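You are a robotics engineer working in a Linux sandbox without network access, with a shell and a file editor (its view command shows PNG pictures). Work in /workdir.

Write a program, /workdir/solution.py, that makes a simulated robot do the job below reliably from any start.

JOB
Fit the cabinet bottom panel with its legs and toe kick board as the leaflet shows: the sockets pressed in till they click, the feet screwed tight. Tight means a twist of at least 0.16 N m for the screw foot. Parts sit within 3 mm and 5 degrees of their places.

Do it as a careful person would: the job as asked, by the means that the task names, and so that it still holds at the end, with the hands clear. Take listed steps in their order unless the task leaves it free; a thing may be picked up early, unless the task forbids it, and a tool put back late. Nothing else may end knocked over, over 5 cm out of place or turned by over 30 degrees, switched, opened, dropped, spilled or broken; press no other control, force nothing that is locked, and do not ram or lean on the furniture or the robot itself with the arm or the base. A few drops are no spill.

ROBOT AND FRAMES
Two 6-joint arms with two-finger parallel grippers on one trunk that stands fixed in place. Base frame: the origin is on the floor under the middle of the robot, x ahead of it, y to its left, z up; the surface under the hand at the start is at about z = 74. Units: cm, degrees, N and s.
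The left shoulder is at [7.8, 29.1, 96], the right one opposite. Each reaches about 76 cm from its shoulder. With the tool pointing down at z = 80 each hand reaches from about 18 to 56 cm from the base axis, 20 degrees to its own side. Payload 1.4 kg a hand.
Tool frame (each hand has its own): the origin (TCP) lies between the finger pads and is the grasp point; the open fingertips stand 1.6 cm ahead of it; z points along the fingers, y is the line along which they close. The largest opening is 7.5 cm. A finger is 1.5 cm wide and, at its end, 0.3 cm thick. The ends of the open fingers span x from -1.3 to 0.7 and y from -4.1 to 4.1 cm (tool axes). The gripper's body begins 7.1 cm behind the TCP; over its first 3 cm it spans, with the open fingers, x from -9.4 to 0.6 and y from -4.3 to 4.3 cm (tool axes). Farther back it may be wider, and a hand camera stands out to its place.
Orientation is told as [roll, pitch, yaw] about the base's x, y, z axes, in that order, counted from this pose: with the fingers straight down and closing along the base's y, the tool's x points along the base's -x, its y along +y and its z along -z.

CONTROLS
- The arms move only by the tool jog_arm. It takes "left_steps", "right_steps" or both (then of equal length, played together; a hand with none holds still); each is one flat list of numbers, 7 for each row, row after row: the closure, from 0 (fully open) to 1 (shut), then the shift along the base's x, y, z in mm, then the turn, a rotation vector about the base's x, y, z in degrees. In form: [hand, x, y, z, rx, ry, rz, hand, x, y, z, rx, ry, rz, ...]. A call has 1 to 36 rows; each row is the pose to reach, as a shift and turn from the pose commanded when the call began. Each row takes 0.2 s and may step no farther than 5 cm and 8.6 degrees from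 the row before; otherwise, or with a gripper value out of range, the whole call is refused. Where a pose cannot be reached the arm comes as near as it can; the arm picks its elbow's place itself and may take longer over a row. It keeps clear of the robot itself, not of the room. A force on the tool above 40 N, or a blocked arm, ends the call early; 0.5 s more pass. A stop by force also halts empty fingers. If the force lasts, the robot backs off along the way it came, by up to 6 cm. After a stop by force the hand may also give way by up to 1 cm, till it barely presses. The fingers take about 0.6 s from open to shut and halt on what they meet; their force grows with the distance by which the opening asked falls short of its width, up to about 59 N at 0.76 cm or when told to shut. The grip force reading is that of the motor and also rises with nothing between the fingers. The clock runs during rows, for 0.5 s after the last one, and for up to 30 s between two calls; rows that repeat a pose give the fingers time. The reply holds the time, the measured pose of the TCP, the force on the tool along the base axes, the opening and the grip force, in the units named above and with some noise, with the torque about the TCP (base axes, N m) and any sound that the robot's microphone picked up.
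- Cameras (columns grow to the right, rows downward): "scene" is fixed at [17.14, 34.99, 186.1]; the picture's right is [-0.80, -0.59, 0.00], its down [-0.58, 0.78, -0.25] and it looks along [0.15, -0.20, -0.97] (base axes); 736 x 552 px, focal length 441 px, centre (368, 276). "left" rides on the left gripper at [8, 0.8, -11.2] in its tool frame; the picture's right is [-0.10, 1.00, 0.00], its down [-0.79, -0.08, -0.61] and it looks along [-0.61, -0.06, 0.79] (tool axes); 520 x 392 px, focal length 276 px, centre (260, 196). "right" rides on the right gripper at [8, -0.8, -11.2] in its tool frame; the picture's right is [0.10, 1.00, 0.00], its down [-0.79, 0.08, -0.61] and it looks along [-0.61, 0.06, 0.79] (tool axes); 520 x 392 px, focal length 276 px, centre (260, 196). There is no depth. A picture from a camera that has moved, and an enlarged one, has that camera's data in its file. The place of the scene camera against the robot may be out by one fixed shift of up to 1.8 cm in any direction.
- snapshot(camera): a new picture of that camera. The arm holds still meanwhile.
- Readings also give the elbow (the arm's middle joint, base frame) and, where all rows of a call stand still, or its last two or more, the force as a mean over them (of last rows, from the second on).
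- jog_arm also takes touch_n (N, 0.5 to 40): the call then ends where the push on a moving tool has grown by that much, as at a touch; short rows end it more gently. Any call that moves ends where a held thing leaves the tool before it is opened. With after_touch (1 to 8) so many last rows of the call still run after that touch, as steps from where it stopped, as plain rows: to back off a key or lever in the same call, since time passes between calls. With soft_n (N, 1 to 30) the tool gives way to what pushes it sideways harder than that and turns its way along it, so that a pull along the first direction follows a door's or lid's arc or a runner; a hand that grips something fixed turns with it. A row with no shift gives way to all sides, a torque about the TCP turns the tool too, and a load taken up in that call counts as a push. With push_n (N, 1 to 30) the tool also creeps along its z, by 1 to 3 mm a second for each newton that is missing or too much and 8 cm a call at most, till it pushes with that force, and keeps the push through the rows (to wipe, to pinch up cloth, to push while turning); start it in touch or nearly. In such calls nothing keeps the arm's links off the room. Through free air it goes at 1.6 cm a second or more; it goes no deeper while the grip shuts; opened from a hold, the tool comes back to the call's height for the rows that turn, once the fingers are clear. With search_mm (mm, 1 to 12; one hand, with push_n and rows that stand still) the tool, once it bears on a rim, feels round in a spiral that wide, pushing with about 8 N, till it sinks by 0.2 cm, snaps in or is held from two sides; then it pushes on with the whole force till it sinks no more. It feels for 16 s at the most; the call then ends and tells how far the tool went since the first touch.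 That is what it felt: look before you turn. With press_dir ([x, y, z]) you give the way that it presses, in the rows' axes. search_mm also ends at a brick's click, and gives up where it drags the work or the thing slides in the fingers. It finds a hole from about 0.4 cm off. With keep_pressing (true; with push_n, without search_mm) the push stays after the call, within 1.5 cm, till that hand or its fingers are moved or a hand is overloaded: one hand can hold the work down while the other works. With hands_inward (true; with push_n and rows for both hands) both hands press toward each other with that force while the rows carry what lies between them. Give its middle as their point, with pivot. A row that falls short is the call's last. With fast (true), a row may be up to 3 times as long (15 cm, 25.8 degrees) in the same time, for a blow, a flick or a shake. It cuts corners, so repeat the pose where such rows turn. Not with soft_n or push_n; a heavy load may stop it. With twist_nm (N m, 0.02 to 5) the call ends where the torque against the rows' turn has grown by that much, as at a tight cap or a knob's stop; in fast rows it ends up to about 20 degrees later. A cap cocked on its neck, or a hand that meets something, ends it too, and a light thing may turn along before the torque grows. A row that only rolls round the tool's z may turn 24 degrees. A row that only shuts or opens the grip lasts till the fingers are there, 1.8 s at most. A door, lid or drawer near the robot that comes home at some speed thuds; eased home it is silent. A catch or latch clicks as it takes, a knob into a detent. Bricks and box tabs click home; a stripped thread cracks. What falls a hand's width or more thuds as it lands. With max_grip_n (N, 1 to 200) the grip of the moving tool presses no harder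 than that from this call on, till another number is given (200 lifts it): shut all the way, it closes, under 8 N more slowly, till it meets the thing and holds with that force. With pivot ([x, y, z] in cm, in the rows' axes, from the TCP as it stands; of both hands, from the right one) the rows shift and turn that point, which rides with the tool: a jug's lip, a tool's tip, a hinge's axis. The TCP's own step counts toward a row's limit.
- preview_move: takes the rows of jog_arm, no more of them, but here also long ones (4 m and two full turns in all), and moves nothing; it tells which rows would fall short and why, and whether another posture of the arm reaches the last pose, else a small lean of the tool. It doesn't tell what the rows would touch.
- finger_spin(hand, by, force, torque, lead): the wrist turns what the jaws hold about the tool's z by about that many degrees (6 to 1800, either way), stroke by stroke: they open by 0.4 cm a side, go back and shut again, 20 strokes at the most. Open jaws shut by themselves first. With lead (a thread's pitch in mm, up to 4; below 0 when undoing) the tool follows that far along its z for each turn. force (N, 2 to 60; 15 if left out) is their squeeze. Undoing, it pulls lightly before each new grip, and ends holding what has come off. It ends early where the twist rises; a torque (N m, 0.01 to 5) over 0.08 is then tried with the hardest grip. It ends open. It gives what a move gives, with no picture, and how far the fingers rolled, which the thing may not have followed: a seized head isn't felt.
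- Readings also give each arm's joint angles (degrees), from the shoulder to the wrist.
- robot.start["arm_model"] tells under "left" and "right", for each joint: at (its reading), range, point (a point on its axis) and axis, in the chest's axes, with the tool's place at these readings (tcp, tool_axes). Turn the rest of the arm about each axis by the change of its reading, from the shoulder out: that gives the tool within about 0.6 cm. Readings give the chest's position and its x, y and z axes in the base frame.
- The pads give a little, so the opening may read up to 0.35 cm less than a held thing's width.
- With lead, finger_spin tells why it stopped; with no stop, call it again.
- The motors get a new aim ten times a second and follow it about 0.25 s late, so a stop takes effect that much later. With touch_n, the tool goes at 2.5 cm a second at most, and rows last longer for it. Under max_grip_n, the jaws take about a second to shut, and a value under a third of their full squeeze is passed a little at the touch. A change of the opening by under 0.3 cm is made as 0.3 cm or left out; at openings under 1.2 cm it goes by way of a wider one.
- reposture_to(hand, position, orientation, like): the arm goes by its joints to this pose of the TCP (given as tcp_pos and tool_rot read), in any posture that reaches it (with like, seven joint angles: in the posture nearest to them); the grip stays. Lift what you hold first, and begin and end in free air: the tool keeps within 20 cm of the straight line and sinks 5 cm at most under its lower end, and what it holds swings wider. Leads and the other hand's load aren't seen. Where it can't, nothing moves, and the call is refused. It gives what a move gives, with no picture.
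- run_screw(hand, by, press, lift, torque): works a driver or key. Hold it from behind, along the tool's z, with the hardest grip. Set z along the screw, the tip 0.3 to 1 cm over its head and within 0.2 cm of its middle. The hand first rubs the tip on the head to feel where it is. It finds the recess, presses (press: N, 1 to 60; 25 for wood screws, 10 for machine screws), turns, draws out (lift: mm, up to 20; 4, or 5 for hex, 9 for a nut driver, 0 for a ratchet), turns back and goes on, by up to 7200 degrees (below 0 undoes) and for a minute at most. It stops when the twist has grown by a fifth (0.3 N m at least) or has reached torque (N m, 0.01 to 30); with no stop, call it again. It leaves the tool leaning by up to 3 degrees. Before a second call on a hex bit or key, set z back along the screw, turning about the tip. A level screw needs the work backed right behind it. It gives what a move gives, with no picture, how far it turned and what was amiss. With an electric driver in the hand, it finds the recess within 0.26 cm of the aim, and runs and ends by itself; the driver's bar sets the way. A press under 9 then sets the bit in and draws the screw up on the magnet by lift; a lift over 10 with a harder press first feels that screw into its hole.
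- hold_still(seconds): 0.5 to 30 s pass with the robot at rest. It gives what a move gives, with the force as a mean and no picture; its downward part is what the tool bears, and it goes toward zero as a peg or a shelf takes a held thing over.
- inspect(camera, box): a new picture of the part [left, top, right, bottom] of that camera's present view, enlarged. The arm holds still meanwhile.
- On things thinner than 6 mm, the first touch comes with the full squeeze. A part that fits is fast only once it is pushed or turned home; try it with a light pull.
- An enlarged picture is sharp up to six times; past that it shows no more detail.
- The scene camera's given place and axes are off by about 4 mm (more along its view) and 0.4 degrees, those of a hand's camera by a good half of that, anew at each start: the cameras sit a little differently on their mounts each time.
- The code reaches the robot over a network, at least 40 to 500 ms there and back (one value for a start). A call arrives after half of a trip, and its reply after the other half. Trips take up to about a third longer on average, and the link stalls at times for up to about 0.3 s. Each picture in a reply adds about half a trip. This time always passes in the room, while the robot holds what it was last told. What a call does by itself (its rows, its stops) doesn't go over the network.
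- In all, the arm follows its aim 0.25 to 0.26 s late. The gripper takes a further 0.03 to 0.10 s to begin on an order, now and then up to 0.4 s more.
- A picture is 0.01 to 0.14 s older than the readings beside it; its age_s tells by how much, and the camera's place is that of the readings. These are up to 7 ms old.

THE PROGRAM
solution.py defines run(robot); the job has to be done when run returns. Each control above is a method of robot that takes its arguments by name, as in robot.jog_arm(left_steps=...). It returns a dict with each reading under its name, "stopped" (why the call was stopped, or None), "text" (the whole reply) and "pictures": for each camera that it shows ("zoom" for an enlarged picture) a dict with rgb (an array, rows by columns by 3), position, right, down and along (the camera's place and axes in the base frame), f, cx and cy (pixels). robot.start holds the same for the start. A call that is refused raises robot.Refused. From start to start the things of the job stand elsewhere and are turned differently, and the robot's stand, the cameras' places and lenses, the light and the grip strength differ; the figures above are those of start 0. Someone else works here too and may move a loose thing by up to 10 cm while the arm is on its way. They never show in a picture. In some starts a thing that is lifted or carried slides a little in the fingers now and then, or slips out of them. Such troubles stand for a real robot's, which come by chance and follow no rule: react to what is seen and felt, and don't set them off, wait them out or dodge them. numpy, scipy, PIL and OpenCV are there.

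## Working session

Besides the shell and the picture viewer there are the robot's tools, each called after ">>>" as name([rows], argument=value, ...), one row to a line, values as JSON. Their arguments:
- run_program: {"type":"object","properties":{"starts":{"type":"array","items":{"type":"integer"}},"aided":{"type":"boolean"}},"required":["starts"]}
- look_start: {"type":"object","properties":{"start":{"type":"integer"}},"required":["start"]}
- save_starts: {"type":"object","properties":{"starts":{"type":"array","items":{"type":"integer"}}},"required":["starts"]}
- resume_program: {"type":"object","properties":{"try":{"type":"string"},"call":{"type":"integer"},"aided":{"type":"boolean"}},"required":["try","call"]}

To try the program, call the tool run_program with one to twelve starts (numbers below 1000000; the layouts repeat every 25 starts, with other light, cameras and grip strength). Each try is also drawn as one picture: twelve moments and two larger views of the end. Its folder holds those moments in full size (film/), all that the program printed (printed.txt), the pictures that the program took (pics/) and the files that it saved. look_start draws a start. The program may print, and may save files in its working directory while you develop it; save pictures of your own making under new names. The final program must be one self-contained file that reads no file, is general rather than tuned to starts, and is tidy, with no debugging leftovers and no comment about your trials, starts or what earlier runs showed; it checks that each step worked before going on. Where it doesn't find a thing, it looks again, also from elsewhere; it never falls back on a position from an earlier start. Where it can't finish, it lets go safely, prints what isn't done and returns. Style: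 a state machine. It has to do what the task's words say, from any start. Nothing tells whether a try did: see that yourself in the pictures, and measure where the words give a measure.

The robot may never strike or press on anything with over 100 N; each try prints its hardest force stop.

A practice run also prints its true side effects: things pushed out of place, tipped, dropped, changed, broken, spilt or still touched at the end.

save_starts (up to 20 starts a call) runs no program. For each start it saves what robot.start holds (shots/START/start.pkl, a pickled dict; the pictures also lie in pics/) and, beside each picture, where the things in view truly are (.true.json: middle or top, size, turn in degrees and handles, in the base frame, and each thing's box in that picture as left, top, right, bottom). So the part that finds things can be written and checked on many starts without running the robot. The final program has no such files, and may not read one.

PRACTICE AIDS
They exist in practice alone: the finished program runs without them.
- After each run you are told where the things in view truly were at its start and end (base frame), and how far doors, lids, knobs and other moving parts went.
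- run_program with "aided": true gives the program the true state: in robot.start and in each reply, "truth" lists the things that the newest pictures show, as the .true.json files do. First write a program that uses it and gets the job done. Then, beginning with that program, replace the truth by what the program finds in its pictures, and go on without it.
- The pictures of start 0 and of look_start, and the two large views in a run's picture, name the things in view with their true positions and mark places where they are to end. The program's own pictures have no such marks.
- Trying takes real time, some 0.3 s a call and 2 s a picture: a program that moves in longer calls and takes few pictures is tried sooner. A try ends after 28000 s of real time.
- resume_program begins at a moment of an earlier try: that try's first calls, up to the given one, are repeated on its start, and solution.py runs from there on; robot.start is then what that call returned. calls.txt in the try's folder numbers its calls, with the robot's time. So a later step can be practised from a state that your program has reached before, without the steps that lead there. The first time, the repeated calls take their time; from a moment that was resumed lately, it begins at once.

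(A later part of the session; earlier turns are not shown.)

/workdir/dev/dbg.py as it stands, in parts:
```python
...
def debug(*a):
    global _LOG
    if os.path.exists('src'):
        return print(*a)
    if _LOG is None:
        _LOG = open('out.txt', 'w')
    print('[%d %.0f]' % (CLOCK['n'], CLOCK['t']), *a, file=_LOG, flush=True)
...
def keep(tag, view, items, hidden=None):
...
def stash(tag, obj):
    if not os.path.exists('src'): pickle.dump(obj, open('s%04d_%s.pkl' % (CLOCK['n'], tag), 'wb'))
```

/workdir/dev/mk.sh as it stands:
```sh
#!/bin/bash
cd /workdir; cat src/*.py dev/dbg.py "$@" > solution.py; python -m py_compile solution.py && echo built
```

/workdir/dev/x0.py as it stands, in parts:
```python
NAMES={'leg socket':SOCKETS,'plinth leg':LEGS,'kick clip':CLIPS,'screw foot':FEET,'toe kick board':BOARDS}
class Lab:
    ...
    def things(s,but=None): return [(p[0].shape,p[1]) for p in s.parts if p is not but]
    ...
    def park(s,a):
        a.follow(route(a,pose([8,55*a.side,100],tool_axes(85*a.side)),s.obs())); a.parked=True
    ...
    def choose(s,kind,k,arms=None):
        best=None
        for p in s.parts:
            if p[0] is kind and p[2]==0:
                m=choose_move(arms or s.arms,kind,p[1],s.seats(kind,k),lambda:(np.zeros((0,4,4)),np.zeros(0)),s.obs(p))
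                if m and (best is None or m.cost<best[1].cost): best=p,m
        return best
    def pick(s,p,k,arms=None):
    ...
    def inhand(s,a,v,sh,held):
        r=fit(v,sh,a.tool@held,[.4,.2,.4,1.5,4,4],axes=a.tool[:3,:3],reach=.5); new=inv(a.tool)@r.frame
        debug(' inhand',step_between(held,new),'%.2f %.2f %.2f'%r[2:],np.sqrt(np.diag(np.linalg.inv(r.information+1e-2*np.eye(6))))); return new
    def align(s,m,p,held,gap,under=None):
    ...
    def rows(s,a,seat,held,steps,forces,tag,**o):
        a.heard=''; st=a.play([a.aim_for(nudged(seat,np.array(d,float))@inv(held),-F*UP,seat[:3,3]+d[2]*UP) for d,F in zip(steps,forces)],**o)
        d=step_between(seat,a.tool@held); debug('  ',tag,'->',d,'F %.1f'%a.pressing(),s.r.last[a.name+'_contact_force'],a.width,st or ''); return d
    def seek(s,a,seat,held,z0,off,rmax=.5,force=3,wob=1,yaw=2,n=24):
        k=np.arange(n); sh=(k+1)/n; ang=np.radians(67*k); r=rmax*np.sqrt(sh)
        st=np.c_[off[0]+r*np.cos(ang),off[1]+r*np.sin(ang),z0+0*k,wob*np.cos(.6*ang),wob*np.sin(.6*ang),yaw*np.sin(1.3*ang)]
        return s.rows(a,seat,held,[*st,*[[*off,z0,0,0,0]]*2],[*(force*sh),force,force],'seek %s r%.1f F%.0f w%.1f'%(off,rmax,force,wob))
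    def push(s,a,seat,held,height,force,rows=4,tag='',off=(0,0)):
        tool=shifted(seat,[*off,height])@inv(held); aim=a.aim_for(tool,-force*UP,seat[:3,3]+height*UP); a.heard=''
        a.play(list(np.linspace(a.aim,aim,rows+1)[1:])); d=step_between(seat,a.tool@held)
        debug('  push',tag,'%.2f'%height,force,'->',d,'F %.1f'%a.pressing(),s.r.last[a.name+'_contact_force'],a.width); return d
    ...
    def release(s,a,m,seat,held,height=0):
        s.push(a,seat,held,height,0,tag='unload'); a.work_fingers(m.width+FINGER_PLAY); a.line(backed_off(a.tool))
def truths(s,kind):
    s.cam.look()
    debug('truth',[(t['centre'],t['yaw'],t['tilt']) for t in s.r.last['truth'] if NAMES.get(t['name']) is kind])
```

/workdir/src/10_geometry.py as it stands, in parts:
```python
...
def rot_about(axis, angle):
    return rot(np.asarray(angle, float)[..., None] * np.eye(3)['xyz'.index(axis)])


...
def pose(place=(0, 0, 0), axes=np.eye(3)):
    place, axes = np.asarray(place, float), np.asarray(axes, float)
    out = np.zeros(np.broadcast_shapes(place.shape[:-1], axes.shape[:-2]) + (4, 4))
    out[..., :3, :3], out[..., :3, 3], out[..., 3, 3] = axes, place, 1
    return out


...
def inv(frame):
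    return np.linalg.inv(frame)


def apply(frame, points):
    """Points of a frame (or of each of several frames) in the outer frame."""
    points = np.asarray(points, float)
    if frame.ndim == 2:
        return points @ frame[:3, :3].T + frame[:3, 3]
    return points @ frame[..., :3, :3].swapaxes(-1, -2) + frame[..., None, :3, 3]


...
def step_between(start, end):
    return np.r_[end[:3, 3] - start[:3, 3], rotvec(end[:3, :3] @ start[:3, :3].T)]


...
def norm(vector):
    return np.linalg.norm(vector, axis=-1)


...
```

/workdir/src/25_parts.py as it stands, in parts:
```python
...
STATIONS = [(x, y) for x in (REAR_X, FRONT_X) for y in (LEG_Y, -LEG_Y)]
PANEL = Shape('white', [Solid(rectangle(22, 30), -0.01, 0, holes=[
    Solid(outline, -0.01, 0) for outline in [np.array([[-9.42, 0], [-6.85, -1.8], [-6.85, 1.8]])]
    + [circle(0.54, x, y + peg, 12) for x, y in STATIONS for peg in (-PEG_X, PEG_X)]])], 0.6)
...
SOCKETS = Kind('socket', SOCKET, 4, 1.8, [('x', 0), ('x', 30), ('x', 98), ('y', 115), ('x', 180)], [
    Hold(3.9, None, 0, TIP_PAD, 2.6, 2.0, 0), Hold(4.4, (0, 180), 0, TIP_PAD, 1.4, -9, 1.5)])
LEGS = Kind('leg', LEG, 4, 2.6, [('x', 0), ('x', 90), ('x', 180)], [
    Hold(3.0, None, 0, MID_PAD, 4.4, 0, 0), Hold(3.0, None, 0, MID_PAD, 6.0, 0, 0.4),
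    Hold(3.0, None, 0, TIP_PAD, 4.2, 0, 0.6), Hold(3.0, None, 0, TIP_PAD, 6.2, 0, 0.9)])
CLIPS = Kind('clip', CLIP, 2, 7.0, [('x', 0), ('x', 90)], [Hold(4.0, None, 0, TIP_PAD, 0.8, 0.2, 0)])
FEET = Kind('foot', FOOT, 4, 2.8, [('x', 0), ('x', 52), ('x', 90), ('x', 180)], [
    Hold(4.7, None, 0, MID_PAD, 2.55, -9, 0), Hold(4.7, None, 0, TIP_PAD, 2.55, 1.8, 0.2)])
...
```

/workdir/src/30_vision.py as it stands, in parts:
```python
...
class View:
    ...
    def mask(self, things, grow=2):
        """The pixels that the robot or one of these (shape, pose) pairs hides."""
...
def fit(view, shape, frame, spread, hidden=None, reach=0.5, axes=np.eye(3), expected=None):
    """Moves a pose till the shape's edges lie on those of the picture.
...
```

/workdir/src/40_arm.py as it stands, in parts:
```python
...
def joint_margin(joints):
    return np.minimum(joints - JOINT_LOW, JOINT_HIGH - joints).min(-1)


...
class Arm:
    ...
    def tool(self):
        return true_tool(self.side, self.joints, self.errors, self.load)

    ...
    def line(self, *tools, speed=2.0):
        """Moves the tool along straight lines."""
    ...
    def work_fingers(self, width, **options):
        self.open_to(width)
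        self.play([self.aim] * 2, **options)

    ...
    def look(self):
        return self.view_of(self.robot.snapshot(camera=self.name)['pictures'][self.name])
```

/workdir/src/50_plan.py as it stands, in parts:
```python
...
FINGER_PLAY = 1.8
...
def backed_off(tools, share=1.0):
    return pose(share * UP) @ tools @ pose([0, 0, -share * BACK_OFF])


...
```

```bash
cd /workdir; cat > dev/x1.py <<'E'
OFFS=[(0,0),(0,0),(.2,0),(0,-.2),(-.2,0),(0,.2)]
def trials(s,m,p,held,z0,ok,F,under=None):
    a=m.arm
    for i,off in enumerate(OFFS):
        seat,held=s.align(m,p,held,z0+.5,under)
        d=s.seek(a,seat,held,z0,off); d=s.push(a,seat,held,max(d[2]-.3,z0-1),F,off=d[:2])
        v=a.look(); h=s.inhand(a,v,p[0].shape,held); r=fit(v,PANEL,s.panel,[.3,.3,.3,.5,.5,.5],v.mask(s.things(p)+[(p[0].shape,a.tool@h)],3),reach=.8)
        debug('   seen',step_between(r.frame@inv(s.panel)@m.target,a.tool@h),r[2:]); keep('in',v,[(p[0].shape,a.tool@h),(PANEL,r.frame)])
        if a.heard or d[2]<ok: break
        s.push(a,seat,held,z0+1.5,0,tag='out',rows=6)
    return seat,held,d
def run(robot):
    s=Lab(robot); k=3
    p,m=s.choose(SOCKETS,k); m,held=s.pick(p,k); a=m.arm
    seat,held,d=trials(s,m,p,held,.9,.85,11)
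    for F in (18,25,30):
        if a.heard: break
        d=s.push(a,seat,held,d[2],F,off=d[:2])
    s.release(a,m,seat,held,0); p[1]=s.panel@pose([*STATIONS[k],-1],rot_about('z',90)); p[2]=-1; s.park(a); truths(s,SOCKETS); sock=p
    if not OKAY(s,SOCKETS,seat): return
    p,m=s.choose(LEGS,k)
    m,held=s.pick(p,k); a=m.arm; seat,held,d=trials(s,m,p,held,1.6,1.2,3,sock)
    for F in (3,6,10): d=s.push(a,seat,held,max(d[2]-.5,0),F,off=d[:2])
    s.release(a,m,seat,held,d[2]); p[1]=s.panel@pose([*STATIONS[k],1]); p[2]=-1; s.park(a); truths(s,LEGS); leg=p
    if not OKAY(s,LEGS,seat): return
    p,m=s.choose(CLIPS,k)
    m,held=s.pick(p,k); a=m.arm; seat,held,d=trials(s,m,p,held,6.0,5.5,3,leg)
    for h in (4,2,0,0): d=s.push(a,seat,held,h,2,off=d[:2],rows=5)
    s.release(a,m,seat,held,d[2]); p[1]=seat; p[2]=-1; s.park(a); truths(s,CLIPS)
    p,m=s.choose(FEET,k)
    m,held=s.pick(p,k); a=m.arm; seat,held,d=trials(s,m,p,held,1.85,1.7,3,leg)
    for F in (5,8): d=s.push(a,seat,held,d[2],F,off=d[:2])
    stash('lab',[s.panel,[(b.errors,b.mount,b.white,b.aim,b.closure) for b in s.arms],[(q[0].name,q[1],q[2]) for q in s.parts],seat,held,d,a.name])
    for i in range(4):
        d=s.rows(a,seat,held,[[*d[:3],0,0,-25*i-5*(j+1)] for j in range(5)],[4]*5,'turn'); debug('   tq',s.r.last[a.name+'_wrist_torque'],a.joints,a.aim-a.joints)
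        if joint_margin(a.joints)<15: break
    a.work_fingers(m.width+FINGER_PLAY); a.line(backed_off(a.tool)); truths(s,FEET)
def OKAY(s,kind,seat):
    return any(norm(np.array(t['centre'])-apply(seat,kind.shape.middle)-(s.panel[:3,3]-np.r_[np.round(s.panel[:2,3]/5)*5,75.8])*-1)<.6 for t in s.r.last['truth'] if NAMES.get(t['name']) is kind)
E
dev/mk.sh dev/x0.py dev/x1.py
```

```text
built
```

>>> run_program(starts=[0,1,3], aided=true)

```text
start 0: the program ran to its end; ended at 426 s after 169 calls; force stops 0; side effects: none; picture: runs/015_start0/film.png
truly, at the start (base frame, cm): plinth leg middle [61.2, -25.3, 75.5], turned -103.0 degrees; plinth leg middle [44.9, -40.9, 77.8], turned -90.0 degrees; plinth leg middle [49.2, -25.9, 77.8], turned 164.0 degrees; plinth leg middle [58.3, -17.6, 77.8], turned -141.0 degrees; kick clip middle [25.0, 14.8, 74.8], turned 0.0 degrees; kick clip middle [29.9, 39.4, 74.8], turned 22.0 degrees; toe kick board middle [41.9, -31.5, 79.4], turned 2.0 degrees; leg socket middle [60.9, 40.9, 75.8], turned 59.0 degrees; screw foot middle [22.8, -8.8, 75.6], turned 156.0 degrees; leg socket middle [39.5, 54.9, 75.8], turned -149.0 degrees; screw foot middle [23.4, -17.0, 75.6], turned 172.0 degrees; leg socket middle [60.1, 50.1, 75.8], turned -74.0 degrees; screw foot middle [57.4, 13.9, 75.6], turned 21.0 degrees; leg socket middle [50.0, 32.7, 76.6], turned -90.0 degrees; screw foot middle [36.1, -20.2, 75.8], turned -90.0 degrees; cabinet bottom panel middle [39.9, 10.0, 74.9], turned -90.0 degrees
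truly, at the end (base frame, cm): plinth leg middle [61.2, -25.3, 75.5], turned -103.0 degrees; plinth leg middle [44.9, -40.9, 77.8], turned -90.0 degrees; plinth leg middle [35.2, -0.5, 80.6], turned 88.0 degrees; plinth leg middle [58.3, -17.6, 77.8], turned -141.0 degrees; kick clip middle [25.0, 14.8, 74.8], turned 0.0 degrees; toe kick board middle [41.9, -31.5, 79.4], turned 2.0 degrees; leg socket middle [60.9, 40.9, 75.8], turned 59.0 degrees; screw foot middle [22.8, -8.8, 75.6], turned 156.0 degrees; leg socket middle [35.2, -0.5, 76.6], turned 90.0 degrees; screw foot middle [23.4, -17.0, 75.6], turned 172.0 degrees; leg socket middle [60.1, 50.1, 75.8], turned -74.0 degrees; screw foot middle [35.2, -0.5, 85.6], turned -63.0 degrees; leg socket middle [50.0, 32.7, 76.6], turned -90.0 degrees; screw foot middle [36.1, -20.2, 75.8], turned -90.0 degrees; cabinet bottom panel middle [39.9, 10.0, 74.9], turned -90.0 degrees; leg holder middle [40.0, -16.2, 74.9], turned -90.0 degrees

start 1: the program ran to its end; ended at 365 s after 146 calls; force stops 0; side effects: none; picture: runs/015_start1/film.png
truly, at the start (base frame, cm): plinth leg middle [28.5, -19.3, 77.8], turned -179.0 degrees; plinth leg middle [66.7, -11.4, 77.8], turned -33.0 degrees; plinth leg middle [68.7, -26.5, 77.8], turned 138.0 degrees; plinth leg middle [64.3, -1.4, 77.8], turned 92.0 degrees; kick clip middle [36.6, 26.0, 74.8], turned 129.0 degrees; kick clip middle [56.1, 44.5, 74.8], turned -174.0 degrees; toe kick board middle [48.0, -37.5, 79.4], turned -15.0 degrees; leg socket middle [64.7, 37.1, 75.8], turned 55.0 degrees; screw foot middle [28.7, -4.3, 75.6], turned 25.0 degrees; leg socket middle [32.4, 34.4, 75.8], turned -25.0 degrees; screw foot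 middle [28.7, 3.1, 75.6], turned -178.0 degrees; leg socket middle [43.1, 43.7, 75.8], turned -96.0 degrees; screw foot middle [41.1, -17.2, 75.8], turned -90.0 degrees; leg socket middle [53.6, 26.0, 76.6], turned -91.0 degrees; screw foot middle [41.1, -25.2, 75.8], turned -90.0 degrees; leg holder middle [45.0, -21.2, 74.9], turned -90.0 degrees
truly, at the end (base frame, cm): plinth leg middle [39.2, -6.0, 80.6], turned 86.0 degrees; plinth leg middle [66.7, -11.4, 77.8], turned -33.0 degrees; plinth leg middle [68.7, -26.5, 77.8], turned 138.0 degrees; plinth leg middle [64.3, -1.4, 77.8], turned 92.0 degrees; kick clip middle [40.4, -5.8, 79.2], turned 101.0 degrees; kick clip middle [56.1, 44.5, 74.8], turned -174.0 degrees; toe kick board middle [48.0, -37.5, 79.4], turned -15.0 degrees; leg socket middle [64.7, 37.1, 75.8], turned 55.0 degrees; screw foot middle [28.7, -4.3, 75.6], turned 25.0 degrees; leg socket middle [32.4, 34.4, 75.8], turned -25.0 degrees; screw foot middle [39.3, -6.0, 85.7], turned 22.0 degrees; leg socket middle [39.2, -6.0, 76.6], turned -91.0 degrees; screw foot middle [41.1, -17.2, 75.8], turned -90.0 degrees; leg socket middle [53.6, 26.0, 76.6], turned -91.0 degrees; screw foot middle [41.1, -25.2, 75.8], turned -90.0 degrees; cabinet bottom panel middle [44.1, 4.4, 74.9], turned -91.0 degrees

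start 3: the program ran to its end; ended at 455 s after 174 calls; force stops 0; side effects: none; picture: runs/015_start3/film.png
truly, at the start (base frame, cm): plinth leg middle [61.3, -6.7, 77.8], turned -5.0 degrees; plinth leg middle [27.2, -19.5, 77.8], turned 73.0 degrees; plinth leg middle [48.1, -32.6, 75.9], turned 42.0 degrees; plinth leg middle [62.2, -33.4, 75.5], turned 38.0 degrees; kick clip middle [36.5, 40.2, 74.8], turned -39.0 degrees; kick clip middle [34.3, 26.5, 74.8], turned 15.0 degrees; toe kick board middle [45.6, -47.2, 78.8], turned -14.0 degrees; leg socket middle [47.1, 36.1, 76.6], turned -88.0 degrees; screw foot middle [29.5, -5.7, 75.6], turned -96.0 degrees; leg socket middle [57.9, 45.3, 75.8], turned -100.0 degrees; screw foot middle [31.1, -33.1, 75.6], turned -154.0 degrees; leg socket middle [45.5, 47.9, 75.8], turned 100.0 degrees; screw foot middle [41.1, -17.2, 75.8], turned -90.0 degrees; leg socket middle [65.7, 39.0, 75.8], turned -70.0 degrees; screw foot middle [41.1, -25.2, 75.8], turned -90.0 degrees; leg holder middle [45.0, -21.2, 74.9], turned -90.0 degrees
truly, at the end (base frame, cm): plinth leg middle [61.3, -6.7, 77.8], turned -5.0 degrees; plinth leg middle [40.1, -5.6, 80.7], turned -1.0 degrees; plinth leg middle [48.1, -32.6, 75.9], turned 42.0 degrees; plinth leg middle [62.2, -33.4, 75.5], turned 38.0 degrees; kick clip middle [36.5, 40.2, 74.8], turned -39.0 degrees; kick clip middle [41.3, -5.7, 79.3], turned 87.0 degrees; toe kick board middle [45.6, -47.2, 78.8], turned -14.0 degrees; leg socket middle [47.1, 36.1, 76.6], turned -88.0 degrees; screw foot middle [29.5, -5.7, 75.6], turned -96.0 degrees; leg socket middle [57.9, 45.3, 75.8], turned -100.0 degrees; screw foot middle [40.0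, -5.7, 85.7], turned -123.0 degrees; leg socket middle [40.2, -5.6, 76.7], turned 90.0 degrees; screw foot middle [41.1, -17.2, 75.8], turned -90.0 degrees; leg socket middle [65.7, 39.0, 75.8], turned -70.0 degrees; screw foot middle [41.1, -25.2, 75.8], turned -90.0 degrees; cabinet bottom panel middle [44.9, 5.0, 74.9], turned -90.0 degrees
```

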